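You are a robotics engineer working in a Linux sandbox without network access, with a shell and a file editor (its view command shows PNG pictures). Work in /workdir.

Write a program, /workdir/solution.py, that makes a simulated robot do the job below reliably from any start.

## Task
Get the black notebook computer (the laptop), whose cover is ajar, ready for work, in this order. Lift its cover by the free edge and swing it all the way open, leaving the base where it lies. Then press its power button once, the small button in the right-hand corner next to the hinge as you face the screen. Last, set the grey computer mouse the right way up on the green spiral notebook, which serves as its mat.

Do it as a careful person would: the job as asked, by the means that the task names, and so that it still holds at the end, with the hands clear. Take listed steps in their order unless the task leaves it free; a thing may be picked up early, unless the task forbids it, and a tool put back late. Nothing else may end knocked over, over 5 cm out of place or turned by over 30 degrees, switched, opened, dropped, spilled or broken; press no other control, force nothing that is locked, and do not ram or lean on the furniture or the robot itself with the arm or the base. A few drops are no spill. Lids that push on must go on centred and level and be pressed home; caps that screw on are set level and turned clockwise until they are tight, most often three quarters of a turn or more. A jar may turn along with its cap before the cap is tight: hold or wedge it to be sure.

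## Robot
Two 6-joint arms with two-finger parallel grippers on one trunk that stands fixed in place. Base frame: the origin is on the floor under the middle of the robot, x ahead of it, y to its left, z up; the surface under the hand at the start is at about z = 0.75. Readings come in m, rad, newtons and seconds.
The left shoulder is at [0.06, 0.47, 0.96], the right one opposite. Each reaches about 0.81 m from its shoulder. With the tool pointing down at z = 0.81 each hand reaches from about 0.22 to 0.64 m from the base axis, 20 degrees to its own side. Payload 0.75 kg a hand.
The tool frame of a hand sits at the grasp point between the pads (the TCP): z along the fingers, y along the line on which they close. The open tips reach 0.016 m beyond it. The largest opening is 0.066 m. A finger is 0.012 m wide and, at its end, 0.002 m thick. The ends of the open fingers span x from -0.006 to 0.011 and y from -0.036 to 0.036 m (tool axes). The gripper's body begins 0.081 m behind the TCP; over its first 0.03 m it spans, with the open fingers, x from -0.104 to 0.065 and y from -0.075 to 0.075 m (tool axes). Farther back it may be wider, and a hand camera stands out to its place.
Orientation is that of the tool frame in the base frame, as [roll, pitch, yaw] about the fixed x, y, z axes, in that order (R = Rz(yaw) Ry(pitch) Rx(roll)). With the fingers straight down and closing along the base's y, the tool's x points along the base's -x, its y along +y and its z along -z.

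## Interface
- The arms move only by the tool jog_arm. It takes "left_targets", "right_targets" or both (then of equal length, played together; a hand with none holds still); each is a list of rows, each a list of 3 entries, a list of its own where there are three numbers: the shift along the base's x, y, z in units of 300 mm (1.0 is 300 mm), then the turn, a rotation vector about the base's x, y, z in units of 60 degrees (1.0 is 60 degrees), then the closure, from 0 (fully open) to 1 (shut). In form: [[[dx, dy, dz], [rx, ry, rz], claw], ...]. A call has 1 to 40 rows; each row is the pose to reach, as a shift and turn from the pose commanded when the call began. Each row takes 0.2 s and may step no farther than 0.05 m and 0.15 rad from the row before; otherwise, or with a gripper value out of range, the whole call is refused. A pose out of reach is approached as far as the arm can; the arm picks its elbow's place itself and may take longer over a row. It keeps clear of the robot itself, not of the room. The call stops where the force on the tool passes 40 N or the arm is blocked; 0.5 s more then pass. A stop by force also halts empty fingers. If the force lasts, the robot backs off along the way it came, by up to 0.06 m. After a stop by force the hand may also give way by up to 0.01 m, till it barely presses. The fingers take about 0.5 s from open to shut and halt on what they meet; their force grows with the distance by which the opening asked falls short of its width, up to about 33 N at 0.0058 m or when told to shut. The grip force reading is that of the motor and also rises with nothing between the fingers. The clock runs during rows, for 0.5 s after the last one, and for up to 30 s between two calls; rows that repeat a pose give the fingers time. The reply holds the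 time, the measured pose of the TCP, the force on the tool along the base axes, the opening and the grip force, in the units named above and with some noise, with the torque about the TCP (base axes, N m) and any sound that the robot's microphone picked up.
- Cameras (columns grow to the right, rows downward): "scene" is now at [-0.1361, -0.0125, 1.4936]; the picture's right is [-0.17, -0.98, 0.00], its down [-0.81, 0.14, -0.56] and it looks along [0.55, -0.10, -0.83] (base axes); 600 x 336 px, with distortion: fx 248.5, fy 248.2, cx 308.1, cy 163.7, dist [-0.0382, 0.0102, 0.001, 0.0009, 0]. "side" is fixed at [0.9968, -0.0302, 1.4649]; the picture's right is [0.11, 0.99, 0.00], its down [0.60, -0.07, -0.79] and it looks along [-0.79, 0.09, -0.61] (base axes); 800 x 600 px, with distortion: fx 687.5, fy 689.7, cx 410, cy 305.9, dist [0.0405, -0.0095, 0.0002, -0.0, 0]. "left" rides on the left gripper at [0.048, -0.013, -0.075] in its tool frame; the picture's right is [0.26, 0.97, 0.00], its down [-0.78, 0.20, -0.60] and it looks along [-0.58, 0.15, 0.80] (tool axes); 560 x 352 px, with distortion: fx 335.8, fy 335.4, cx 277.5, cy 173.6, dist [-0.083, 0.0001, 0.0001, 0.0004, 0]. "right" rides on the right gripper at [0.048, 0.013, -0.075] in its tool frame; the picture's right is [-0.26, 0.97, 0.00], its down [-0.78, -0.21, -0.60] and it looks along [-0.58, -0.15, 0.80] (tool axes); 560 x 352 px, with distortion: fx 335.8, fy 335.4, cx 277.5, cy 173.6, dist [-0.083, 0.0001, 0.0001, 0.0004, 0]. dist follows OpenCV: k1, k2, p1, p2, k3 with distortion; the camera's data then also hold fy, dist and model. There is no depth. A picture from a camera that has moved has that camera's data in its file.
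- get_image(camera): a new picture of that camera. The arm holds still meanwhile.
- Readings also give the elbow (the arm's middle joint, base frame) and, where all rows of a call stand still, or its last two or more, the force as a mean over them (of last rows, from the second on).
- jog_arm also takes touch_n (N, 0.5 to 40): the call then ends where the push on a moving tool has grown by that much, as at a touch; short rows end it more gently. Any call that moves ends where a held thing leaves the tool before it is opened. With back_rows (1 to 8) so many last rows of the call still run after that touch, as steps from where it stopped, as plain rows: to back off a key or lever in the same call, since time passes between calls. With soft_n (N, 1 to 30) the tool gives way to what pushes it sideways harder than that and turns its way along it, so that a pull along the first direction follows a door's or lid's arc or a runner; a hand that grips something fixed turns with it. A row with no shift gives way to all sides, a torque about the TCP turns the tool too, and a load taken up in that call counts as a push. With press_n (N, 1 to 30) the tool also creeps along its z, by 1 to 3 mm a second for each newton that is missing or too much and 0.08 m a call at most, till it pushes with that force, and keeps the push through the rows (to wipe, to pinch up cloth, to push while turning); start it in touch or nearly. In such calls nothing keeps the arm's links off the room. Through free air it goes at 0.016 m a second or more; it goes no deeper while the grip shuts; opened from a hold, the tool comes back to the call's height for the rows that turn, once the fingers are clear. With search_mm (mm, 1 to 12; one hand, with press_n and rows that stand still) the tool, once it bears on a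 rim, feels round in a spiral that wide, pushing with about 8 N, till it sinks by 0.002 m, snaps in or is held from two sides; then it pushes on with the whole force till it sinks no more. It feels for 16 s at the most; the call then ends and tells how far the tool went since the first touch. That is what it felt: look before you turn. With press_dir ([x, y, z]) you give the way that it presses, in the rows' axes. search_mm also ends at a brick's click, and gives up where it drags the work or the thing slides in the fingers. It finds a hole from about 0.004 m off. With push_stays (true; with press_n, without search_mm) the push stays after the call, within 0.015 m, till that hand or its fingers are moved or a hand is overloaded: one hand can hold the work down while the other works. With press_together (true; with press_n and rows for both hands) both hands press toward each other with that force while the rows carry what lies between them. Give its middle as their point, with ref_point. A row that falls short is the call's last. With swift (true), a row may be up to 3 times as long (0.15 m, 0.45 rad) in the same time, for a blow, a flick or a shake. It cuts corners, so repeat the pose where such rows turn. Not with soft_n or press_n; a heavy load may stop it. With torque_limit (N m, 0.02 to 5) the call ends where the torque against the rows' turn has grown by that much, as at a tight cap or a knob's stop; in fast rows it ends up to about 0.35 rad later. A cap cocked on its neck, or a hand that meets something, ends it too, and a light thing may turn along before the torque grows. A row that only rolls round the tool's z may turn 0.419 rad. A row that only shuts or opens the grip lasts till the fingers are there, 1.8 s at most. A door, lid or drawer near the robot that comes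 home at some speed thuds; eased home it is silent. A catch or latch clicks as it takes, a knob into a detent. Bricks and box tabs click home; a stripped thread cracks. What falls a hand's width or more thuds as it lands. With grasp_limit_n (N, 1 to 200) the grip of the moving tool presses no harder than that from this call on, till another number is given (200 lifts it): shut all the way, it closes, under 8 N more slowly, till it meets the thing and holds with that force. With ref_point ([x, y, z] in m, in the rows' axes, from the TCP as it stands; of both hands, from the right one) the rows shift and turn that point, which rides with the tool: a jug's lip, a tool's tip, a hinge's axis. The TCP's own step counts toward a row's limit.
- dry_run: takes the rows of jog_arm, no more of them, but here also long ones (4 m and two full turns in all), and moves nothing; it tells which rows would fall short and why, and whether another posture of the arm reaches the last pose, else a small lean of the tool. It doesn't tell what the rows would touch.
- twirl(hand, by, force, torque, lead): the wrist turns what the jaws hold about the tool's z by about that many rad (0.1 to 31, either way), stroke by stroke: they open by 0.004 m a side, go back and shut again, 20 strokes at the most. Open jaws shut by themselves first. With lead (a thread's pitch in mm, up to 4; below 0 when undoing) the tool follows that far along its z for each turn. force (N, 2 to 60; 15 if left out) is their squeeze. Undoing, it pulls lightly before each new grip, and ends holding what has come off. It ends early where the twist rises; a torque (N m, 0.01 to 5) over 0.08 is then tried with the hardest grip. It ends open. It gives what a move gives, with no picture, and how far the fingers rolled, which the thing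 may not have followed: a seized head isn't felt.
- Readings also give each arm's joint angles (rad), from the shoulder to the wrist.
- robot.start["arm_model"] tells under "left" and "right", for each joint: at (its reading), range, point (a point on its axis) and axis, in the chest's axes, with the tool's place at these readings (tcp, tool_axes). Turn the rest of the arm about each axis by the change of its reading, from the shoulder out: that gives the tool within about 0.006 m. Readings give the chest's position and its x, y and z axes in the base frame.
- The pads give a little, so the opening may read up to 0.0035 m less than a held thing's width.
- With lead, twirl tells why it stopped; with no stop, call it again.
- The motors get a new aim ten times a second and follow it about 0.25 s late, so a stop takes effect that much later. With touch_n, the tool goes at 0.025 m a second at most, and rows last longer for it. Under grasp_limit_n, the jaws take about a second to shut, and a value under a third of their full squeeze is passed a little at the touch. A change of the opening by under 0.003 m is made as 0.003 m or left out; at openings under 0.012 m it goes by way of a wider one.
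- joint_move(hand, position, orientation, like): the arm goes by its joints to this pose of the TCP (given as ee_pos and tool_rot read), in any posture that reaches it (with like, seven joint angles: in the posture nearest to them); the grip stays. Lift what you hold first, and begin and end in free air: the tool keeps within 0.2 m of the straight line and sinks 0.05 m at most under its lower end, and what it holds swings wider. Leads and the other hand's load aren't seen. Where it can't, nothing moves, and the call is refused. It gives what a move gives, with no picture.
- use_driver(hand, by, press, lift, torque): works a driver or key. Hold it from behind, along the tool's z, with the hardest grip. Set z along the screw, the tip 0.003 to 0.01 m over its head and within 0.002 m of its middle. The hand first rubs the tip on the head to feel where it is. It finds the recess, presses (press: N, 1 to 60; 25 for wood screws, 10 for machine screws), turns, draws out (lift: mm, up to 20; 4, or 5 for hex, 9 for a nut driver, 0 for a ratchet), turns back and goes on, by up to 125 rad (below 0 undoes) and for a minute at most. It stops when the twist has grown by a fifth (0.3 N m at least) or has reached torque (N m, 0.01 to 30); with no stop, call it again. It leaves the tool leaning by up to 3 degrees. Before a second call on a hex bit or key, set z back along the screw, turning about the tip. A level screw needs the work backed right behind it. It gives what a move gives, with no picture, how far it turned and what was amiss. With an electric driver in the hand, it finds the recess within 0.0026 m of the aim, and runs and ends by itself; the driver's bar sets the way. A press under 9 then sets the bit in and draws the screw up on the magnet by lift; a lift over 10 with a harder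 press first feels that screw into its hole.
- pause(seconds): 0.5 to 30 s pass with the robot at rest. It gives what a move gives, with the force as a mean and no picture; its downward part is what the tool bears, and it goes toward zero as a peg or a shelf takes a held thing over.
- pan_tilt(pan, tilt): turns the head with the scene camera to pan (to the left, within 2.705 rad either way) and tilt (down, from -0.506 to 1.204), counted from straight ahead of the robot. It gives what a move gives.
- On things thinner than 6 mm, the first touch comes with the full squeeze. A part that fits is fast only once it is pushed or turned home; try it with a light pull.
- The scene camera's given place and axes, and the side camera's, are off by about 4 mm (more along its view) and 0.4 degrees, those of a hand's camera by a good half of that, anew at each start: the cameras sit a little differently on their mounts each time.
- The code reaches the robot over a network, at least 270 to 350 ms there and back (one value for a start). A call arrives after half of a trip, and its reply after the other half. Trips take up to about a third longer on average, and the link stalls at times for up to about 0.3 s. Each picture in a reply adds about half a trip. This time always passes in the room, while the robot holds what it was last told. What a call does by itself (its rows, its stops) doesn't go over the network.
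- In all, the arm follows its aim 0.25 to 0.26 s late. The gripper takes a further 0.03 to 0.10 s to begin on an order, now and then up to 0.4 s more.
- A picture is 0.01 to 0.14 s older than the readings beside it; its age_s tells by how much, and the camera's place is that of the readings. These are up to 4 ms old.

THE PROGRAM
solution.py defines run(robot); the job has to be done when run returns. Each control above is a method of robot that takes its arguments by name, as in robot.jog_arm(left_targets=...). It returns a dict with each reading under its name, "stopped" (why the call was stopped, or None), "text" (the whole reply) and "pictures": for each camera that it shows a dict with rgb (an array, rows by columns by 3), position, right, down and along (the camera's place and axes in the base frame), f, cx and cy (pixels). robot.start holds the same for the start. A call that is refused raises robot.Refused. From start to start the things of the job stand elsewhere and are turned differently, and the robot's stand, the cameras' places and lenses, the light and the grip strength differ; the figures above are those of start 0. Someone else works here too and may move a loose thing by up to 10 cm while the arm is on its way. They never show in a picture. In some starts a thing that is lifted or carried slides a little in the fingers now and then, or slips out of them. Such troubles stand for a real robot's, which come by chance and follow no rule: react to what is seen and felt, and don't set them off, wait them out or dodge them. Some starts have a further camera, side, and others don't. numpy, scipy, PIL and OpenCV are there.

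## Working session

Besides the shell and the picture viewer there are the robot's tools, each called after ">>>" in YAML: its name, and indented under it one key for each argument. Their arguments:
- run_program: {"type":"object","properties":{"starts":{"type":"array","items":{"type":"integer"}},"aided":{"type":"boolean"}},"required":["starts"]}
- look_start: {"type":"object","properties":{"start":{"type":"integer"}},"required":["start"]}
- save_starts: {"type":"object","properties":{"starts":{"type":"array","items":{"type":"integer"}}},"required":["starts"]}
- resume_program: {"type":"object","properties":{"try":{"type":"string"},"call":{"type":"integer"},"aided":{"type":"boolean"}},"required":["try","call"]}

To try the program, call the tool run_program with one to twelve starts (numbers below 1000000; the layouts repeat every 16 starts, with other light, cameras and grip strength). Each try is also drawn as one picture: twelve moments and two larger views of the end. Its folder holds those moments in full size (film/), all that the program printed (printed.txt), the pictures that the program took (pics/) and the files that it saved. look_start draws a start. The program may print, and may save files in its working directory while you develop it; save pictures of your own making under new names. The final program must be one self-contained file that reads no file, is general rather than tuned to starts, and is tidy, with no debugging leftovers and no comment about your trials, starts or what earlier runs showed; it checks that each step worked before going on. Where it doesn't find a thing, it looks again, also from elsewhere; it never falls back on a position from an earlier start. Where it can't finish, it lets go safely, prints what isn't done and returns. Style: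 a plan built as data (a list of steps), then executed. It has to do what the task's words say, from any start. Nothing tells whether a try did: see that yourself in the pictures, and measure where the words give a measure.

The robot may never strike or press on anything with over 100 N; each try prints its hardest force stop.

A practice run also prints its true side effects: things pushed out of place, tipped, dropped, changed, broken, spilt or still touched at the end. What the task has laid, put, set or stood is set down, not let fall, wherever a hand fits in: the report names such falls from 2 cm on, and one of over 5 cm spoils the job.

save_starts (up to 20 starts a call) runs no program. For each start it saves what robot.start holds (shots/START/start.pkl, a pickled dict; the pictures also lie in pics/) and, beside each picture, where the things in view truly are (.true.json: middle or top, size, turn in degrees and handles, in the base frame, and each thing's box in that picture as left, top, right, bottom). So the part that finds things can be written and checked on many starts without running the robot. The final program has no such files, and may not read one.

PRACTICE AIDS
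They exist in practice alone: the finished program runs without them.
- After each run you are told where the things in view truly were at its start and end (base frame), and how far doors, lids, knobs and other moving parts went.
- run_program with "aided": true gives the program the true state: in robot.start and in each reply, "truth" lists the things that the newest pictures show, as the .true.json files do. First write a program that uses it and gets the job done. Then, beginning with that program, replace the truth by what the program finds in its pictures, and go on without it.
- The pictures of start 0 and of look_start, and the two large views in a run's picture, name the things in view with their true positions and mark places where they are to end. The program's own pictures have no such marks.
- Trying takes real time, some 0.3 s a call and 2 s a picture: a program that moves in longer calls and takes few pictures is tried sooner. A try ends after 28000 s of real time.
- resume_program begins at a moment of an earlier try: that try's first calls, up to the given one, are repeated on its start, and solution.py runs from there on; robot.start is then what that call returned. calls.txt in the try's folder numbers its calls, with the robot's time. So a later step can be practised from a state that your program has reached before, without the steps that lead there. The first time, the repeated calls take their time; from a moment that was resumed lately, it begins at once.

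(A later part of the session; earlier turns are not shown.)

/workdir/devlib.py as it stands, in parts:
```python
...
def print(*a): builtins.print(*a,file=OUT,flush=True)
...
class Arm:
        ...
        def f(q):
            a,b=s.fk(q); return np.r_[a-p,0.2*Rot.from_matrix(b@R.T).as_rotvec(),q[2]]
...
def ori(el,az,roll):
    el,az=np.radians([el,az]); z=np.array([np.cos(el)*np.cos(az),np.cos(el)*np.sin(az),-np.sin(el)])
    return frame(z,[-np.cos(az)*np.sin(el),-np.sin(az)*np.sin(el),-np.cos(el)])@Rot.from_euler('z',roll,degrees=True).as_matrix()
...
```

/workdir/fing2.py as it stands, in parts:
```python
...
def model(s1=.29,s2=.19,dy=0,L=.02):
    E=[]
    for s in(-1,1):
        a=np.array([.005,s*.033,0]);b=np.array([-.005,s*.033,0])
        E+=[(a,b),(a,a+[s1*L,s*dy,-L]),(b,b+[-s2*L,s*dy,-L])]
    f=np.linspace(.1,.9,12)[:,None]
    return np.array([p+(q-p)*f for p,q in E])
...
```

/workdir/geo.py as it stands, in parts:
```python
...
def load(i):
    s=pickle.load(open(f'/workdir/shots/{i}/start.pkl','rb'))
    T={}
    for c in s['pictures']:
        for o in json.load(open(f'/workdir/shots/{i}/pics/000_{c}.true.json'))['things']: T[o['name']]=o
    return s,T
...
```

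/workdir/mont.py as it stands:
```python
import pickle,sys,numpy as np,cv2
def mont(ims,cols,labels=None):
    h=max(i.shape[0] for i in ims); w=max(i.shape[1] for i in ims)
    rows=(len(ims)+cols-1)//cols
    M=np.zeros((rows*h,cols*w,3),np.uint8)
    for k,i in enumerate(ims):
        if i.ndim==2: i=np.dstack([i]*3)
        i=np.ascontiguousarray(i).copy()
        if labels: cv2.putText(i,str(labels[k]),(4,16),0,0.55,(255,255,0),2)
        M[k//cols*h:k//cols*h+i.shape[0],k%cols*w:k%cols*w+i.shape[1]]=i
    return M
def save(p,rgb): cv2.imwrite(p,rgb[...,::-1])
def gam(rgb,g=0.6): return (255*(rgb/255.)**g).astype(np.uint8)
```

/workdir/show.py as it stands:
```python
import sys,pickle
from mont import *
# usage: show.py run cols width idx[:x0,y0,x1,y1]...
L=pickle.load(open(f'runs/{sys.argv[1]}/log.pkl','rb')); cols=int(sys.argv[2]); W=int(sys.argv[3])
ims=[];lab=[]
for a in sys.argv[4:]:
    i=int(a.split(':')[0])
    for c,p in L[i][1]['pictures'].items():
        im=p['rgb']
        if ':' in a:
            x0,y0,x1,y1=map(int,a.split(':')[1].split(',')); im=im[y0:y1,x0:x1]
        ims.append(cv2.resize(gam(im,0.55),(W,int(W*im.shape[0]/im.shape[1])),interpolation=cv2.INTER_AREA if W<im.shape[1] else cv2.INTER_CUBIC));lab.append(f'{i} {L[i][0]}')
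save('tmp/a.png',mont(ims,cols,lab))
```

>>> resume_program:
  try: "011_start2"
  call: 52
  aided: true

```text
start 2: the program ran to its end; ended at 251 s after 120 calls; force stops 0; side effects: none; picture: runs/014_start2/film.png
truly, at the start (base frame, m): laptop lid middle [0.382, -0.03, 0.813], turned to 20.0 degrees (shut 0.0, open 105.0); computer mouse middle [0.282, 0.36, 0.769], turned 9.0 degrees; notebook middle [0.445, 0.27, 0.756], turned -90.0 degrees; laptop middle [0.375, -0.03, 0.76], turned 90.0 degrees
truly, at the end (base frame, m): laptop lid middle [0.54, -0.04, 0.887], turned to 105.0 degrees (shut 0.0, open 105.0); laptop power button middle [0.477, -0.195, 0.766], slid to -0.0 (shut 0.0, open 0.002); computer mouse middle [0.282, 0.36, 0.769], turned 9.0 degrees; notebook middle [0.445, 0.27, 0.756], turned -90.0 degrees; laptop middle [0.391, -0.032, 0.76], turned 87.0 degrees; plastic wrapper middle [0.732, 0.025, 0.761], its own corners [[0.712, 0.169, 0.778], [0.741, -0.118, 0.777], [0.752, -0.119, 0.778], [0.723, 0.168, 0.777]], 52% lying open; small power strip switch middle [0.82, -0.223, 0.779], turned to 12.0 degrees (shut -12.0, open 12.0); tangled dark cable middle [0.819, -0.172, 0.765]; small strip's lead middle [0.825, -0.146, 0.758]; spare black cable plug middle [0.79, -0.355, 0.754], turned 91.0 degrees; small power strip middle [0.833, -0.276, 0.763], turned -76.0 degrees; spare black cable plug middle [0.813, -0.336, 0.754], turned 105.0 degrees; desktop adapter middle [0.839, -0.301, 0.785], turned -76.0 degrees; number pad Enter key middle [0.533, 0.4, 0.772], slid to -0.0 (shut 0.0, open 0.004); number pad dot key middle [0.524, 0.419, 0.772], slid to -0.0 (shut 0.0, open 0.004); number pad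 3 key middle [0.543, 0.419, 0.772], slid to -0.0 (shut 0.0, open 0.004)
truly, parts that move: laptop lid turns from 0 (shut) to 105 (open) degrees: 20 at the start, 19.8 to 105 on the way, 105 at the end; number pad Enter key slides from 0 (shut) to 4 (open) mm: -0 at the start, -0 to -0 on the way, -0 at the end; number pad dot key slides from 0 (shut) to 4 (open) mm: -0 at the start, -0 to -0 on the way, -0 at the end; number pad plus key slides from 0 (shut) to 4 (open) mm: -0 at the start, -0 to -0 on the way, -0 at the end; number pad 3 key slides from 0 (shut) to 4 (open) mm: -0 at the start, -0 to -0 on the way, -0 at the end; number pad 6 key slides from 0 (shut) to 4 (open) mm: -0 at the start, -0 to -0 on the way, -0 at the end; number pad minus key slides from 0 (shut) to 4 (open) mm: -0 at the start, -0 to -0 on the way, -0 at the end; desktop computer power button slides from 0 (shut) to 2 (open) mm: -0 at the start, -0 to -0 on the way, -0 at the end
[0.001  0.0021 0.024 ] 0.7286516597739803
[0, 0] [([-0.0, -0.2, 5.2], 5.7, None, []), ([0.6, 0.1, 1.1], 5.1, None, []), ([-0.3, -0.6, -5.0], 4.8, None, []), ([0.5, -1.8, -9.8], 6.9, None, []), ([2.4, -0.0, -10.8], 10.6, None, ['heard: click']), ([3.2, 0.9, -10.7], 16.1, None, [])]
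[]
[-4, 0] [([-3.1, 1.9, 3.8], 5.0, -0.0, []), ([-2.8, -1.5, -7.0], 6.2, -0.0, []), ([-3.9, -0.0, -10.6], 13.2, 0.0005, [])]
[]
[4, 0] [([5.3, 0.4, 1.0], 4.6, -0.0, []), ([4.6, -0.4, -7.3], 6.0, -0.0, []), ([6.0, 0.1, -10.8], 14.0, 0.0019, [])]
[]
[0, 4] [([1.3, 4.0, 3.6], 5.4, -0.0, []), ([-1.0, 4.6, -6.3], 6.1, -0.0, []), ([0.2, 2.9, -10.6], 16.9, 0.0019, [])]
[]
[0, -4] [([1.2, -2.4, 3.9], 3.7, -0.0, []), ([-0.3, -5.5, -6.3], 5.3, -0.0, []), ([1.6, -4.2, -10.7], 14.4, -0.0, [])]
[]
[-8, 0] [([-4.7, 1.4, 3.4], 5.8, -0.0, []), ([-7.7, 0.0, -5.0], 5.8, -0.0, []), ([-8.3, -0.1, -10.4], 14.5, -0.0, [])]
[]
[7, 0] [([8.5, 0.7, 3.0], 3.7, -0.0, []), ([6.9, -0.6, -5.6], 5.3, -0.0, []), ([6.8, -1.0, -11.0], 11.9, 0.0002, [])]
[]
[0, 7] [([2.4, 6.6, 2.6], 5.4, -0.0, []), ([-0.6, 6.7, -6.8], 6.3, -0.0, []), ([0.7, 7.6, -10.6], 12.2, -0.0, [])]
[]
```

```bash
cd /workdir && grep '  b ' runs/014_start2/out.txt | head -7; python3 - <<'E'
import pickle
L=pickle.load(open('runs/014_start2/log.pkl','rb'))
print([(i,t) for i,(t,r) in enumerate(L[:40]) if r.get('pictures')]); print([ {k:v for k,v in r.items() if 'hear' in k} for t,r in L if 'heard' in r.get('text','')])
E
python3 show.py 014_start2 3 450 11 19 20 
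```

```text
   b [ 0.483  -0.2072  0.768 ] 0.92628074
   b [ 0.4824 -0.2066  0.768 ] 0.9330819
   b [ 0.4834 -0.206   0.768 ] 0.8792144
   b [ 0.482  -0.2074  0.768 ] 0.96058005
   b [ 0.4822 -0.206   0.768 ] 0.93098783
   b [ 0.482  -0.2082  0.768 ] 0.9491551
   b [ 0.4822 -0.2068  0.768 ] 0.9373869
[(2, 'right'), (5, 'right'), (7, 'right'), (9, 'right'), (11, 'right'), (19, 'scene'), (20, 'right'), (23, 'right'), (25, 'right'), (35, 'scene'), (36, 'right'), (39, 'right')]
[{'heard': 'click'}, {'heard': 'click'}, {'heard': 'click'}]
```

View /workdir/tmp/a.png

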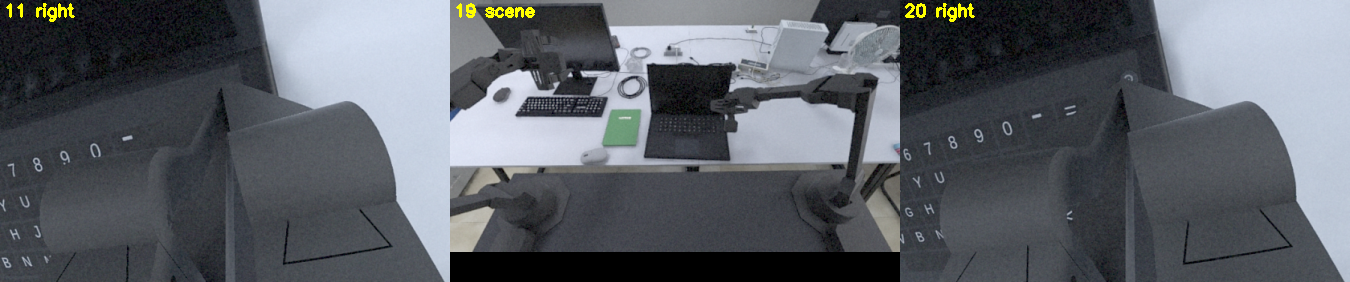

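```bash
cd /workdir && cat > head.py <<'E'
"""Open the laptop, press its power button once and set the mouse on the green notebook."""
import itertools
from collections import namedtuple

import cv2
import numpy as np
from scipy.ndimage import map_coordinates
from scipy.optimize import minimize
from scipy.spatial.transform import Rotation

X, Y, Z = np.eye(3)
TABLE = 0.75
OPEN = 0.066
FINGERTIPS = np.array([0.0035, 0.0, 0.0165])  # between the fingers' ends, in tool axes

# The laptop's frame has its origin in the middle of the hinge; x points away from the user.
HINGE_HEIGHT = 0.022
BASE_FRONT = -0.241
HALF_WIDTH = 0.18
DECK = -0.005
COVER_LENGTH = 0.243
FULLY_OPEN = 105.0
BUTTON_CORNER = np.array([-0.023, -0.157, -0.004])
NOTEBOOK_SIZE = np.array([0.21, 0.155, 0.013])


class Trouble(Exception):
    """A step has not worked."""


# ---------------------------------------------------------------- geometry

def turn(axis, degrees):
    return Rotation.from_euler(axis, degrees, degrees=True).as_matrix()


def pointing(down, heading, roll=0.0):
    """Tool axes with the fingers dipped by down along heading; at no roll the camera is underneath."""
    return turn("z", heading) @ turn("y", 90 + down) @ turn("z", roll)


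def grid(*axes):
    return np.array(list(itertools.product(*axes)), float)


def climb(score, start, steps):
    """The local maximum of score near start, and its value."""
    steps = np.asarray(steps, float)
    simplex = np.vstack([np.zeros(len(steps)), np.eye(len(steps))])
    best = minimize(lambda v: -score(start + v * steps), simplex[0], method="Nelder-Mead",
                    options=dict(initial_simplex=simplex, xatol=0.02, fatol=np.inf))
    return start + best.x * steps, -best.fun


class Place:
    """Where a thing lies and how it is turned about the vertical."""

    def __init__(self, origin, yaw):
        self.origin, self.yaw, self.axes = np.array(origin, float), yaw, turn("z", yaw)

    def at(self, local):
        return self.origin + np.asarray(local, float) @ self.axes.T

    def local(self, points):
        return (points - self.origin) @ self.axes


class Laptop(Place):
    BASE = grid((BASE_FRONT, 0.004), (-HALF_WIDTH, HALF_WIDTH), (-HINGE_HEIGHT, -0.001))
    COVER = grid((BASE_FRONT, 0.004), (-HALF_WIDTH, HALF_WIDTH), (-0.002, 0.005))

    def __init__(self, x, y, yaw, angle):
        super().__init__([x, y, TABLE + HINGE_HEIGHT], yaw)
        self.angle = angle

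    def solids(self):
        return [self.at(self.BASE), self.at(self.COVER @ turn("y", self.angle).T)]


class Notebook(Place):
    BLOCK = grid((-0.5, 0.5), (-0.5, 0.5), (-0.5, 0)) * NOTEBOOK_SIZE

    def __init__(self, x, y, yaw):
        super().__init__([x, y, TABLE + NOTEBOOK_SIZE[2]], yaw)

    def solids(self):
        return [self.at(self.BLOCK)]

    def margin(self, points):
        """How far the outermost of the points lies inside the notebook's outline."""
        return (NOTEBOOK_SIZE / 2 - np.abs(self.local(points)))[..., :2].min()


# ---------------------------------------------------------------- seeing

class View:
    """One picture with its camera's model."""

    def __init__(self, picture):
        self.rgb = np.asarray(picture["rgb"], np.float32)
        self.position = np.array(picture["position"], float)
        u, _, v = np.linalg.svd(np.array([picture[k] for k in ("right", "down", "along")], float).T)
        self.axes = u @ v
        self.focal = np.array([picture["f"], picture.get("fy", picture["f"])])
        self.centre = np.array([picture["cx"], picture["cy"]])
        self.distortion = picture.get("dist", [0.0] * 5)

    def project(self, points):
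        q = (points - self.position) @ self.axes
        x, y = (np.clip(q[..., k] / np.maximum(q[..., 2], 1e-3), -1.5, 1.5) for k in (0, 1))
        k1, k2, p1, p2, k3 = self.distortion
        r = x * x + y * y
        gain = 1 + r * (k1 + r * (k2 + r * k3)) + 2 * p1 * y + 2 * p2 * x
        return np.stack([x * gain + p2 * r, y * gain + p1 * r], -1) * self.focal + self.centre

    def from_above(self, centre, reach, cell):
        """The level plane round centre as a square map, and the place of each of its cells."""
        offsets = np.arange(reach, -reach, -cell)
        places = np.dstack(np.meshgrid(offsets, offsets, [0.0], indexing="ij")) + centre
        return cv2.remap(self.rgb, self.project(places).astype(np.float32), None, cv2.INTER_LINEAR), places

    def white(self):
        """The colour of the bare table."""
        colours = self.from_above([0.5, 0.0, TABLE], 0.4, 0.01)[0].reshape(-1, 3)
        return np.median(colours[colours.sum(1) >= np.percentile(colours.sum(1), 70)], axis=0)

    def coverage(self, weights, zoom):
        """A function that sums the weights over all that some convex solids cover in the picture."""
        weights = cv2.resize(weights, None, fx=zoom, fy=zoom) / zoom ** 2

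        def total(solids):
            hulls = [cv2.convexHull(np.int32(((self.project(s) + 0.5) * zoom - 0.5) * 16)) for s in solids]
            corners = np.clip(np.vstack(hulls)[:, 0] // 16, 0, np.array(weights.shape[::-1]) - 1)
            low, high = corners.min(0), corners.max(0) + 2
            patch = weights[low[1]:high[1], low[0]:high[0]]
            mask = np.zeros(patch.shape, np.uint8)
            for hull in hulls:
                cv2.fillConvexPoly(mask, np.int32(hull - 16 * low), 1, shift=4)
            return cv2.mean(patch, mask)[0] * cv2.countNonZero(mask)

        return total


def blur(image, sigma):
    return cv2.GaussianBlur(np.float32(image), (0, 0), sigma)


def sample(image, uv):
    return map_coordinates(image, [uv[..., 1], uv[..., 0]], order=1, mode="nearest")


def ramp(values, low, high):
    return np.clip((values - low) / (high - low), 0, 1)


def find_laptop(view):
    """Fit base and cover to the black outline on the white table."""
    light = ramp(view.rgb.sum(2) / view.white().sum(), 0.22, 0.6)

    def fit(sigma, zoom):
        weights = cv2.Laplacian(blur(light, sigma), cv2.CV_32F) * sigma - 0.06 * np.float32(light)
        total = view.coverage(weights, zoom)
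        return lambda v: total(Laptop(*v).solids())

    rough, fine = fit(2.5, 1), fit(1.0, 4)
    found = []
    for angle in (20, 50, 75, 100):
        start = max(grid(np.arange(0.38, 0.67, 0.02), np.arange(-0.3, 0.21, 0.02), [0], [angle]), key=rough)
        start = climb(rough, start, [0.01, 0.01, 4, 8])[0]
        found.append(climb(fine, start, [0.003, 0.003, 1, 2]))
    best, score = max(found, key=lambda f: f[1])
    best, score = climb(fine, best, [0.002, 0.002, 0.7, 1.5])
    print('laptop score', round(score / view.focal[0], 3))  #DEV
    return Laptop(*best) if score > 0.15 * view.focal[0] else None


def find_notebook(view):
    """Fit the notebook to the largest green patch; dark parts of the picture may hide some of it."""
    def greenness(rgb):
        rgb = blur(rgb, 0.7) / view.white()
        return ramp((rgb[..., 1] - rgb[..., [0, 2]].max(-1)) / (rgb[..., 1] + 0.15), 0.1, 0.25)

    top, places = view.from_above([0.45, 0.0, TABLE], 0.65, 0.005)
    green = greenness(top) * (places[..., 0] < 0.75)
    patch = blur(green, 10)
    if patch.max() < 0.25:
        return None
    middle = places[np.unravel_index(patch.argmax(), patch.shape)]
    weights = greenness(view.rgb) - 0.5 * ramp(view.rgb[..., 2] / view.white()[2], 0.45, 0.7)
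    total = view.coverage(np.float32(weights), 2)

    def fit(v):
        return total(Notebook(*v).solids())

    found = [climb(fit, np.array([middle[0], middle[1], yaw]), [0.015, 0.015, 8]) for yaw in (-45, 0, 45, 90)]
    return Notebook(*max(found, key=lambda f: f[1])[0])


def spot_mouse(view, notebook):
    """The rough place of the mid-grey oval near the notebook."""
    cell = 0.003
    top, places = view.from_above(notebook.origin + 0.008 * Z, 0.42, cell)
    top = blur(top, 0.8) / view.white()
    level = top.mean(2)
    grey = ramp(level, 0.2, 0.3) * ramp(level, 0.85, 0.7) * ramp(np.ptp(top, axis=2) / (level + 0.05), 0.25, 0.15)
    wheel = ramp(cv2.morphologyEx(np.log(np.float32(level) + 0.05), cv2.MORPH_BLACKHAT, np.ones((7, 7))), 0.05, 0.5)
    steps = np.stack(np.gradient(np.log(level + 0.05)), -1)
    steps /= np.linalg.norm(steps, axis=-1, keepdims=True) + 0.03
    offsets = np.dstack(np.mgrid[26:-27:-1, 26:-27:-1]) * cell
    best = (-1.0, None)
    for yaw in range(0, 360, 10):
        local = offsets @ turn("z", yaw)[:2, :2]
        radius = (np.abs(local / [0.056, 0.032]) ** 2.6).sum(-1) ** (1 / 2.6)
        outward = np.stack(np.gradient(radius), -1)
        outward /= np.linalg.norm(outward, axis=-1, keepdims=True) + 1e-9

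        def mean(image, region, factor=1.0):
            return cv2.filter2D(np.float32(image), -1, np.float32(region * factor / region.sum()))

        rim = np.abs(radius - 1) < 0.12
        hub = np.linalg.norm(local - [0.034, 0], axis=-1)
        outline = sum(mean(steps[..., i] * steps[..., j], rim, outward[..., i] * outward[..., j]) for i in (0, 1) for j in (0, 1))
        body = (radius < 0.8) & (hub > 0.016)
        score = mean(grey * (1 - wheel), body) ** 2 * (0.3 + mean(wheel, hub < 0.005)) * outline * (places[..., 0] < 0.65)
        cell_index = np.unravel_index(score.argmax(), score.shape)
        best = max(best, (score[cell_index], Place(places[cell_index], yaw)), key=lambda b: b[0])
        globals()['SM'] = score if yaw == 0 else np.maximum(SM, score)  #DEV
    globals()['SP'] = places  #DEV
    return best[1]
E
cat > t1.py <<'E'
from head import *
import head,time,pickle
from geo import load
np.set_printoptions(precision=1,suppress=True,linewidth=200)
head.print=lambda *a:print(a[1:],end=' ')
def test(tag,pic,T):
    v=View(pic); t=time.time(); l=find_laptop(v); t=time.time()-t; lid=T['laptop lid']
    print(tag,(l.origin-lid['pivot'])[:2]*1000,round(l.yaw+np.degrees(lid['axis'][0]),1),round(l.angle-lid['now'],1),lid['now'],f'{t:.1f}s',end=' | ')
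    n=find_notebook(v); print((n.origin-T['notebook']['centre'])[:2]*1000,round((n.yaw-T['notebook']['yaw'])%180-90,1),end=' | ')
    m=spot_mouse(v,n); c=T['computer mouse']['centre']; far=np.linalg.norm(head.SP-c,axis=2)>.07
    print((m.origin-c)[:2]*1000,(m.yaw-90-T['computer mouse']['yaw']+180)%360-180,f'{head.SM.max():.2f} {head.SM[far].max():.2f}')
if __name__=='__main__':
    from devlib import ori
    print(np.abs(pointing(27,105,27)-ori(27,105,27)).max())
    for i in range(16):
        s,T=load(i); test(i,s['pictures']['scene'],T)
    for run in ('011_start2','009_start2','009_start12'):
        for tag,r in pickle.load(open(f'runs/{run}/log.pkl','rb')):
            if tag=='scene': test(run,r['pictures']['scene'],{o['name']:o for o in r['truth']})
E
python3 t1.py
```

```text
1.249000902703301e-16
(np.float64(0.232),) 0 [-0.451   0.6289] -0.0 -1.5 19.9 0.4s | [ 1.4644 -4.4192] 0.5 | [10.4644 -3.4192] -2.0 0.36 0.21
(np.float64(0.158),) 1 [-9.603  -0.4318] -0.2 29.1 19.9 0.4s | [-7.2985 -4.6625] 1.2 | [-2.2985 -7.6625] -13.0 0.32 0.09
(np.float64(0.214),) 2 [-5.6831 -3.223 ] 0.1 -2.7 20.0 0.4s | [-3.5476 -7.9357] 0.9 | [ 3.4524 -7.9357] -9.0 0.25 0.17
(np.float64(0.238),) 3 [-0.1893  8.0841] 0.1 -0.6 19.9 0.4s | [2.704  5.7414] -0.2 | [7.704  4.7414] 0.0 0.42 0.13
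(np.float64(0.239),) 4 [2.4535 6.1088] 0.8 -1.2 19.8 0.4s | [3.2382 1.5359] 0.9 | [10.2382  8.5359] -2.0 0.30 0.15
(np.float64(0.255),) 5 [-5.5879  2.9793] 1.0 -0.5 19.9 0.4s | [-8.0789 -3.395 ] 1.0 | [-2.0789  4.605 ] 6.0 0.41 0.12
(np.float64(0.269),) 6 [-1.6611  0.6029] 0.6 -0.4 20.0 0.4s | [ 0.2217 -4.6705] 0.4 | [ 4.2217 -3.6705] -10.0 0.31 0.14
(np.float64(0.296),) 7 [-1.021  -6.3005] 0.2 -0.3 19.9 0.4s | [ 2.3942 -9.529 ] 0.0 | [  3.3942 -10.529 ] -10.0 0.39 0.17
(np.float64(0.289),) 8 [-3.1129 -1.5402] -0.2 0.3 20.0 0.4s | [-1.364   0.6868] -0.3 | [ 6.636  -2.3132] 0.0 0.46 0.12
(np.float64(0.232),) 9 [-8.4047  2.8802] 0.6 -2.0 19.9 0.4s | [-8.7952  2.1684] 0.8 | [-1.7952 -3.8316] -7.0 0.40 0.09
(np.float64(0.203),) 10 [-5.6128  6.3921] 0.5 -2.7 20.0 0.5s | [-3.2827  0.7971] -0.0 | [7.7173 0.7971] 0.0 0.43 0.11
(np.float64(0.253),) 11 [-3.2377  4.0024] 0.6 -1.7 20.0 0.4s | [-5.5003  0.8599] 1.6 | [-3.5003 -2.1401] -10.0 0.37 0.16
(np.float64(0.259),) 12 [-3.3336  5.8687] 0.3 0.1 20.0 0.4s | [-0.3337  4.9996] -0.2 | [4.6663 0.9996] -4.0 0.45 0.15
(np.float64(0.304),) 13 [ 1.1909 -1.433 ] 0.2 0.5 20.0 0.4s | [0.942 0.982] 0.6 | [ 6.942 -4.018] 0.0 0.48 0.10
(np.float64(0.185),) 14 [-13.1895   3.2304] 0.3 -3.9 20.0 0.4s | [-10.21    -3.3873] 0.5 | [ 10.79   -55.3873] -173.0 0.39 0.21
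(np.float64(0.275),) 15 [-1.9431  9.6753] 0.7 -0.8 19.9 0.4s | [-4.9196  3.7046] 0.3 | [3.0804 6.7046] -1.0 0.49 0.13
(np.float64(0.337),) 011_start2 [ 3.0127 -5.0175] 0.1 -2.1 105.0 0.4s | [-3.5106 -7.6987] 0.8 | [ -53.5106 -361.6987] 161.0 0.25 0.25
(np.float64(0.314),) 009_start2 [ 3.4474 -4.169 ] -0.3 -1.4 57.1 0.4s | [-2.3652 -6.9152] 1.6 | [-25.3652   8.0848] -69.0 0.19 0.14
(np.float64(0.311),) 009_start12 [5.1854 3.0197] 0.5 -1.4 73.9 0.4s | [0.6082 7.1303] 1.2 | [-0.3918  0.1303] -14.0 0.30 0.12
```

```bash
cd /workdir && cat > t2.py <<'E'
from head import *
import head,pickle,sys
from geo import load
from mont import *
head.print=lambda *a:0
def draw(v,z=3):
    l=find_laptop(v); im=cv2.resize(gam(np.clip(v.rgb/v.white().mean()*200,0,255),.7),None,fx=z,fy=z,interpolation=cv2.INTER_CUBIC)
    for s in l.solids(): cv2.polylines(im,[cv2.convexHull(np.int32((v.project(s)+.5)*z))],True,(255,0,0),1)
    c=(v.project(l.at([-.1,.12,0]))*z).astype(int); return im[max(0,c[1]-150):c[1]+150,c[0]-330:c[0]+300]
if __name__=='__main__':
    P=[load(i)[0]['pictures']['scene'] for i in (1,14,2)]+[r['pictures']['scene'] for t,r in pickle.load(open('runs/009_start2/log.pkl','rb')) if t=='scene']
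    save('tmp/a.png',mont([draw(View(p)) for p in P],2))
    for p in P: v=View(p); print(v.white(),sample(v.rgb.sum(2),v.project(np.array([[.4,-.1,.81],[.27,-.1,.77],[.1,-.1,.83]])))/v.white().sum())
E
python3 t2.py
```

```text
[139.71826 146.1875  170.99219] [0.12285519 0.04274765 0.1372897 ]
[130.47656 139.14111 150.45459] [0.13210022 0.1924898  0.20554957]
[153.63672 160.99707 181.99902] [0.13267314 0.02878888 0.1415399 ]
[142.41992 150.10645 169.67383] [0.05190812 0.79503137 0.18086588]
```

View /workdir/tmp/a.png

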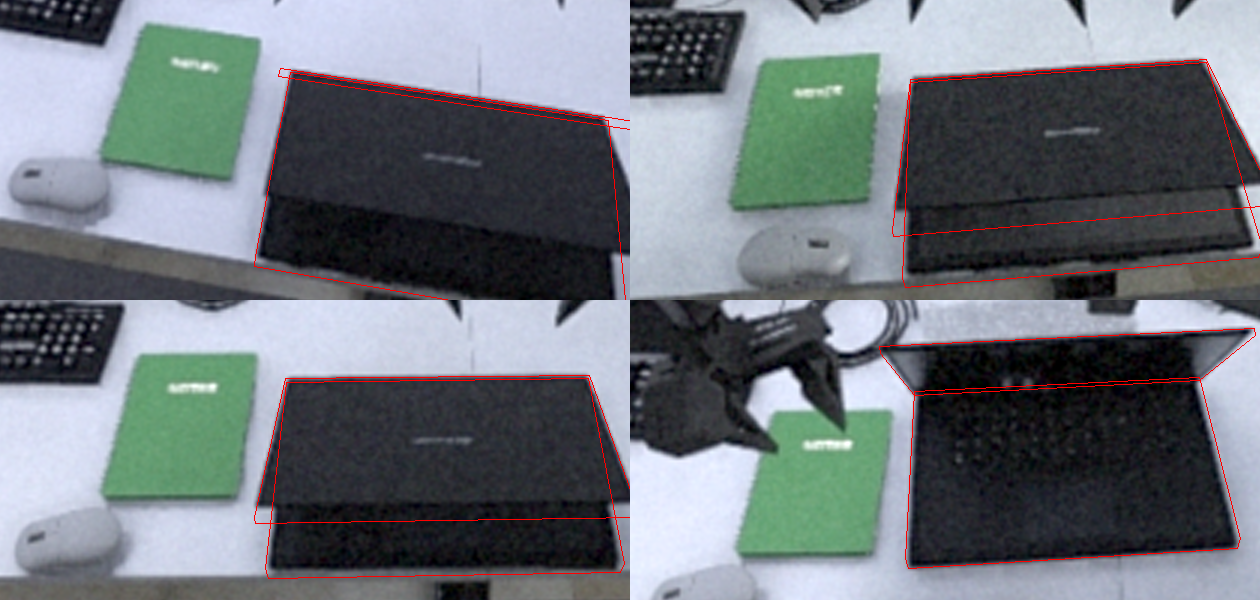

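```bash
cd /workdir && cat > t3.py <<'E'
from head import *
import pickle
from geo import load
np.set_printoptions(precision=1,suppress=True,linewidth=200)
D=[(i,load(i)[0]['pictures']['scene'],load(i)[1]) for i in range(16)]
for run in ('011_start2','009_start2','009_start12'):
    D+=[(run,r['pictures']['scene'],{o['name']:o for o in r['truth']}) for tag,r in pickle.load(open(f'runs/{run}/log.pkl','rb')) if tag=='scene']
if __name__=='__main__':
  O=[]
  for tag,p,T in D:
    v=View(p); light=ramp(v.rgb.sum(2)/v.white().sum(),.18,.75); tot=v.coverage(cv2.Laplacian(blur(light,.8),cv2.CV_32F)-.03*np.float32(light),8); lid=T['laptop lid']
    def f(a):
        l=Laptop(a[0]/1000,a[1]/1000,a[2],a[3]); b=a/1000
        l.BASE=grid((b[4],.004),(-b[5],b[5]),(-.022,-.001)); l.COVER=grid((b[6],.004),(-b[7],b[7]),(-.002,.005)); return tot(l.solids())
    t=np.array([lid['pivot'][0]*1000,lid['pivot'][1]*1000,-np.degrees(lid['axis'][0]),lid['now'],-238,177,-238,177])
    a=max((t+np.r_[g,[0]*6] for g in grid(range(-12,13,2),range(-12,13,2))),key=f)
    for k in range(3): a,s=climb(f,a,[2,2,.5,1e-6,2,2,2,2])
    a[:4]-=t[:4]; O.append(a); print(tag,a,round(s/v.focal[0],2))
  print(np.mean(O,0),np.std(O,0))
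E
python3 t3.py
```

```text
0 [  -1.    -0.1   -0.3    0.  -235.4  177.  -235.   177.6] 0.37
1 [ -11.     2.7   -0.2   -0.  -233.2  174.9 -228.8  175.8] 0.38
2 [  -5.9   -3.5   -0.2    0.  -235.4  176.6 -232.4  177.2] 0.36
3 [  -0.9    8.    -0.2    0.  -237.4  177.2 -236.8  178.2] 0.37
4 [  -0.6    5.5    0.1   -0.  -236.1  176.8 -235.1  177.5] 0.37
5 [  -7.     0.7    0.2   -0.  -235.7  177.4 -232.7  178.3] 0.41
6 [  -2.5   -1.2   -0.2   -0.  -236.4  177.8 -234.5  178.2] 0.39
7 [  -1.5   -6.8   -0.1    0.  -238.6  178.1 -237.6  178.6] 0.38
8 [  -3.7   -1.1   -0.2   -0.  -238.   178.7 -235.6  179.3] 0.38
9 [  -8.     2.9    0.2   -0.  -235.9  176.7 -232.3  177.9] 0.38
10 [  -4.1    6.5    0.    -0.  -234.4  176.2 -232.4  177.1] 0.38
11 [  -4.2    3.2    0.1   -0.  -238.1  176.2 -234.8  177.5] 0.38
12 [  -2.6    4.3   -0.1    0.  -241.3  178.1 -235.   178.7] 0.36
13 [   1.6   -2.     0.     0.  -241.9  179.6 -238.3  180.2] 0.36
14 [ -12.2    4.3    0.    -0.  -231.2  175.2 -228.2  176.2] 0.35
15 [  -3.5    8.9    0.3   -0.  -236.9  177.4 -234.8  178.4] 0.4
011_start2 [   0.5   -3.    -0.2    0.  -238.9  176.2 -237.8  177.2] 0.54
009_start2 [  -2.2   -3.5   -0.3    0.  -236.3  176.3 -234.6  175.3] 0.45
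009_start12 [  -0.4    4.4    0.3    0.  -236.7  176.6 -239.8  176.1] 0.41
[  -3.6    1.6   -0.    -0.  -236.7  177.  -234.6  177.7] [3.6 4.2 0.2 0.  2.5 1.1 2.9 1.2]
```

```bash
cd /workdir && ls && cat head.py
```

```text
clear.py
clear2.py
clear3.py
clear4.py
clear5.py
clear6.py
clear7.py
clear8.py
devlib.py
e1.py
e10.py
e2.py
e3.py
e4.py
e5.py
e6.py
e7.py
e8.py
e9.py
fing.py
fing2.py
geo.py
head.py
jt.py
kin.py
lg.sh
lg2.sh
mont.py
out.txt
pics
runs
shots
show.py
solution.py
start0
t1.py
t2.py
t3.py
tmp
vis.py
"""Open the laptop, press its power button once and set the mouse on the green notebook."""
import itertools
from collections import namedtuple

import cv2
import numpy as np
from scipy.ndimage import map_coordinates
from scipy.optimize import minimize
from scipy.spatial.transform import Rotation

X, Y, Z = np.eye(3)
TABLE = 0.75
OPEN = 0.066
FINGERTIPS = np.array([0.0035, 0.0, 0.0165])  # between the fingers' ends, in tool axes

# The laptop's frame has its origin in the middle of the hinge; x points away from the user.
HINGE_HEIGHT = 0.022
BASE_FRONT = -0.241
HALF_WIDTH = 0.18
DECK = -0.005
COVER_LENGTH = 0.243
FULLY_OPEN = 105.0
BUTTON_CORNER = np.array([-0.023, -0.157, -0.004])
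NOTEBOOK_SIZE = np.array([0.21, 0.155, 0.013])


class Trouble(Exception):
    """A step has not worked."""


# ---------------------------------------------------------------- geometry

def turn(axis, degrees):
    return Rotation.from_euler(axis, degrees, degrees=True).as_matrix()


def pointing(down, heading, roll=0.0):
    """Tool axes with the fingers dipped by down along heading; at no roll the camera is underneath."""
    return turn("z", heading) @ turn("y", 90 + down) @ turn("z", roll)


def grid(*axes):
    return np.array(list(itertools.product(*axes)), float)


def climb(score, start, steps):
    """The local maximum of score near start, and its value."""
    steps = np.asarray(steps, float)
    simplex = np.vstack([np.zeros(len(steps)), np.eye(len(steps))])
    best = minimize(lambda v: -score(start + v * steps), simplex[0], method="Nelder-Mead",
                    options=dict(initial_simplex=simplex, xatol=0.02, fatol=np.inf))
    return start + best.x * steps, -best.fun


class Place:
    """Where a thing lies and how it is turned about the vertical."""

    def __init__(self, origin, yaw):
        self.origin, self.yaw, self.axes = np.array(origin, float), yaw, turn("z", yaw)

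    def at(self, local):
        return self.origin + np.asarray(local, float) @ self.axes.T

    def local(self, points):
        return (points - self.origin) @ self.axes


class Laptop(Place):
    BASE = grid((BASE_FRONT, 0.004), (-HALF_WIDTH, HALF_WIDTH), (-HINGE_HEIGHT, -0.001))
    COVER = grid((BASE_FRONT, 0.004), (-HALF_WIDTH, HALF_WIDTH), (-0.002, 0.005))

    def __init__(self, x, y, yaw, angle):
        super().__init__([x, y, TABLE + HINGE_HEIGHT], yaw)
        self.angle = angle

    def solids(self):
        return [self.at(self.BASE), self.at(self.COVER @ turn("y", self.angle).T)]


class Notebook(Place):
    BLOCK = grid((-0.5, 0.5), (-0.5, 0.5), (-0.5, 0)) * NOTEBOOK_SIZE

    def __init__(self, x, y, yaw):
        super().__init__([x, y, TABLE + NOTEBOOK_SIZE[2]], yaw)

    def solids(self):
        return [self.at(self.BLOCK)]

    def margin(self, points):
        """How far the outermost of the points lies inside the notebook's outline."""
        return (NOTEBOOK_SIZE / 2 - np.abs(self.local(points)))[..., :2].min()


# ---------------------------------------------------------------- seeing

class View:
    """One picture with its camera's model."""

    def __init__(self, picture):
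        self.rgb = np.asarray(picture["rgb"], np.float32)
        self.position = np.array(picture["position"], float)
        u, _, v = np.linalg.svd(np.array([picture[k] for k in ("right", "down", "along")], float).T)
        self.axes = u @ v
        self.focal = np.array([picture["f"], picture.get("fy", picture["f"])])
        self.centre = np.array([picture["cx"], picture["cy"]])
        self.distortion = picture.get("dist", [0.0] * 5)

    def project(self, points):
        q = (points - self.position) @ self.axes
        x, y = (np.clip(q[..., k] / np.maximum(q[..., 2], 1e-3), -1.5, 1.5) for k in (0, 1))
        k1, k2, p1, p2, k3 = self.distortion
        r = x * x + y * y
        gain = 1 + r * (k1 + r * (k2 + r * k3)) + 2 * p1 * y + 2 * p2 * x
        return np.stack([x * gain + p2 * r, y * gain + p1 * r], -1) * self.focal + self.centre

    def from_above(self, centre, reach, cell):
        """The level plane round centre as a square map, and the place of each of its cells."""
        offsets = np.arange(reach, -reach, -cell)
        places = np.dstack(np.meshgrid(offsets, offsets, [0.0], indexing="ij")) + centre
        return cv2.remap(self.rgb, self.project(places).astype(np.float32), None, cv2.INTER_LINEAR), places

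    def white(self):
        """The colour of the bare table."""
        colours = self.from_above([0.5, 0.0, TABLE], 0.4, 0.01)[0].reshape(-1, 3)
        return np.median(colours[colours.sum(1) >= np.percentile(colours.sum(1), 70)], axis=0)

    def coverage(self, weights, zoom):
        """A function that sums the weights over all that some convex solids cover in the picture."""
        weights = cv2.resize(weights, None, fx=zoom, fy=zoom) / zoom ** 2

        def total(solids):
            hulls = [cv2.convexHull(np.int32(((self.project(s) + 0.5) * zoom - 0.5) * 16)) for s in solids]
            corners = np.clip(np.vstack(hulls)[:, 0] // 16, 0, np.array(weights.shape[::-1]) - 1)
            low, high = corners.min(0), corners.max(0) + 2
            patch = weights[low[1]:high[1], low[0]:high[0]]
            mask = np.zeros(patch.shape, np.uint8)
            for hull in hulls:
                cv2.fillConvexPoly(mask, np.int32(hull - 16 * low), 1, shift=4)
            return cv2.mean(patch, mask)[0] * cv2.countNonZero(mask)

        return total


def blur(image, sigma):
    return cv2.GaussianBlur(np.float32(image), (0, 0), sigma)


def sample(image, uv):
    return map_coordinates(image, [uv[..., 1], uv[..., 0]], order=1, mode="nearest")


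def ramp(values, low, high):
    return np.clip((values - low) / (high - low), 0, 1)


def find_laptop(view):
    """Fit base and cover to the black outline on the white table."""
    light = ramp(view.rgb.sum(2) / view.white().sum(), 0.22, 0.6)

    def fit(sigma, zoom):
        weights = cv2.Laplacian(blur(light, sigma), cv2.CV_32F) * sigma - 0.06 * np.float32(light)
        total = view.coverage(weights, zoom)
        return lambda v: total(Laptop(*v).solids())

    rough, fine = fit(2.5, 1), fit(1.0, 4)
    found = []
    for angle in (20, 50, 75, 100):
        start = max(grid(np.arange(0.38, 0.67, 0.02), np.arange(-0.3, 0.21, 0.02), [0], [angle]), key=rough)
        start = climb(rough, start, [0.01, 0.01, 4, 8])[0]
        found.append(climb(fine, start, [0.003, 0.003, 1, 2]))
    best, score = max(found, key=lambda f: f[1])
    best, score = climb(fine, best, [0.002, 0.002, 0.7, 1.5])
    print('laptop score', round(score / view.focal[0], 3))  #DEV
    return Laptop(*best) if score > 0.15 * view.focal[0] else None


def find_notebook(view):
    """Fit the notebook to the largest green patch; dark parts of the picture may hide some of it."""
    def greenness(rgb):
        rgb = blur(rgb, 0.7) / view.white()
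        return ramp((rgb[..., 1] - rgb[..., [0, 2]].max(-1)) / (rgb[..., 1] + 0.15), 0.1, 0.25)

    top, places = view.from_above([0.45, 0.0, TABLE], 0.65, 0.005)
    green = greenness(top) * (places[..., 0] < 0.75)
    patch = blur(green, 10)
    if patch.max() < 0.25:
        return None
    middle = places[np.unravel_index(patch.argmax(), patch.shape)]
    weights = greenness(view.rgb) - 0.5 * ramp(view.rgb[..., 2] / view.white()[2], 0.45, 0.7)
    total = view.coverage(np.float32(weights), 2)

    def fit(v):
        return total(Notebook(*v).solids())

    found = [climb(fit, np.array([middle[0], middle[1], yaw]), [0.015, 0.015, 8]) for yaw in (-45, 0, 45, 90)]
    return Notebook(*max(found, key=lambda f: f[1])[0])


def spot_mouse(view, notebook):
    """The rough place of the mid-grey oval near the notebook."""
    cell = 0.003
    top, places = view.from_above(notebook.origin + 0.008 * Z, 0.42, cell)
    top = blur(top, 0.8) / view.white()
    level = top.mean(2)
    grey = ramp(level, 0.2, 0.3) * ramp(level, 0.85, 0.7) * ramp(np.ptp(top, axis=2) / (level + 0.05), 0.25, 0.15)
    wheel = ramp(cv2.morphologyEx(np.log(np.float32(level) + 0.05), cv2.MORPH_BLACKHAT, np.ones((7, 7))), 0.05, 0.5)
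    steps = np.stack(np.gradient(np.log(level + 0.05)), -1)
    steps /= np.linalg.norm(steps, axis=-1, keepdims=True) + 0.03
    offsets = np.dstack(np.mgrid[26:-27:-1, 26:-27:-1]) * cell
    best = (-1.0, None)
    for yaw in range(0, 360, 10):
        local = offsets @ turn("z", yaw)[:2, :2]
        radius = (np.abs(local / [0.056, 0.032]) ** 2.6).sum(-1) ** (1 / 2.6)
        outward = np.stack(np.gradient(radius), -1)
        outward /= np.linalg.norm(outward, axis=-1, keepdims=True) + 1e-9

        def mean(image, region, factor=1.0):
            return cv2.filter2D(np.float32(image), -1, np.float32(region * factor / region.sum()))

        rim = np.abs(radius - 1) < 0.12
        hub = np.linalg.norm(local - [0.034, 0], axis=-1)
        outline = sum(mean(steps[..., i] * steps[..., j], rim, outward[..., i] * outward[..., j]) for i in (0, 1) for j in (0, 1))
        body = (radius < 0.8) & (hub > 0.016)
        score = mean(grey * (1 - wheel), body) ** 2 * (0.3 + mean(wheel, hub < 0.005)) * outline * (places[..., 0] < 0.65)
        cell_index = np.unravel_index(score.argmax(), score.shape)
        best = max(best, (score[cell_index], Place(places[cell_index], yaw)), key=lambda b: b[0])
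        globals()['SM'] = score if yaw == 0 else np.maximum(SM, score)  #DEV
    globals()['SP'] = places  #DEV
    return best[1]
```

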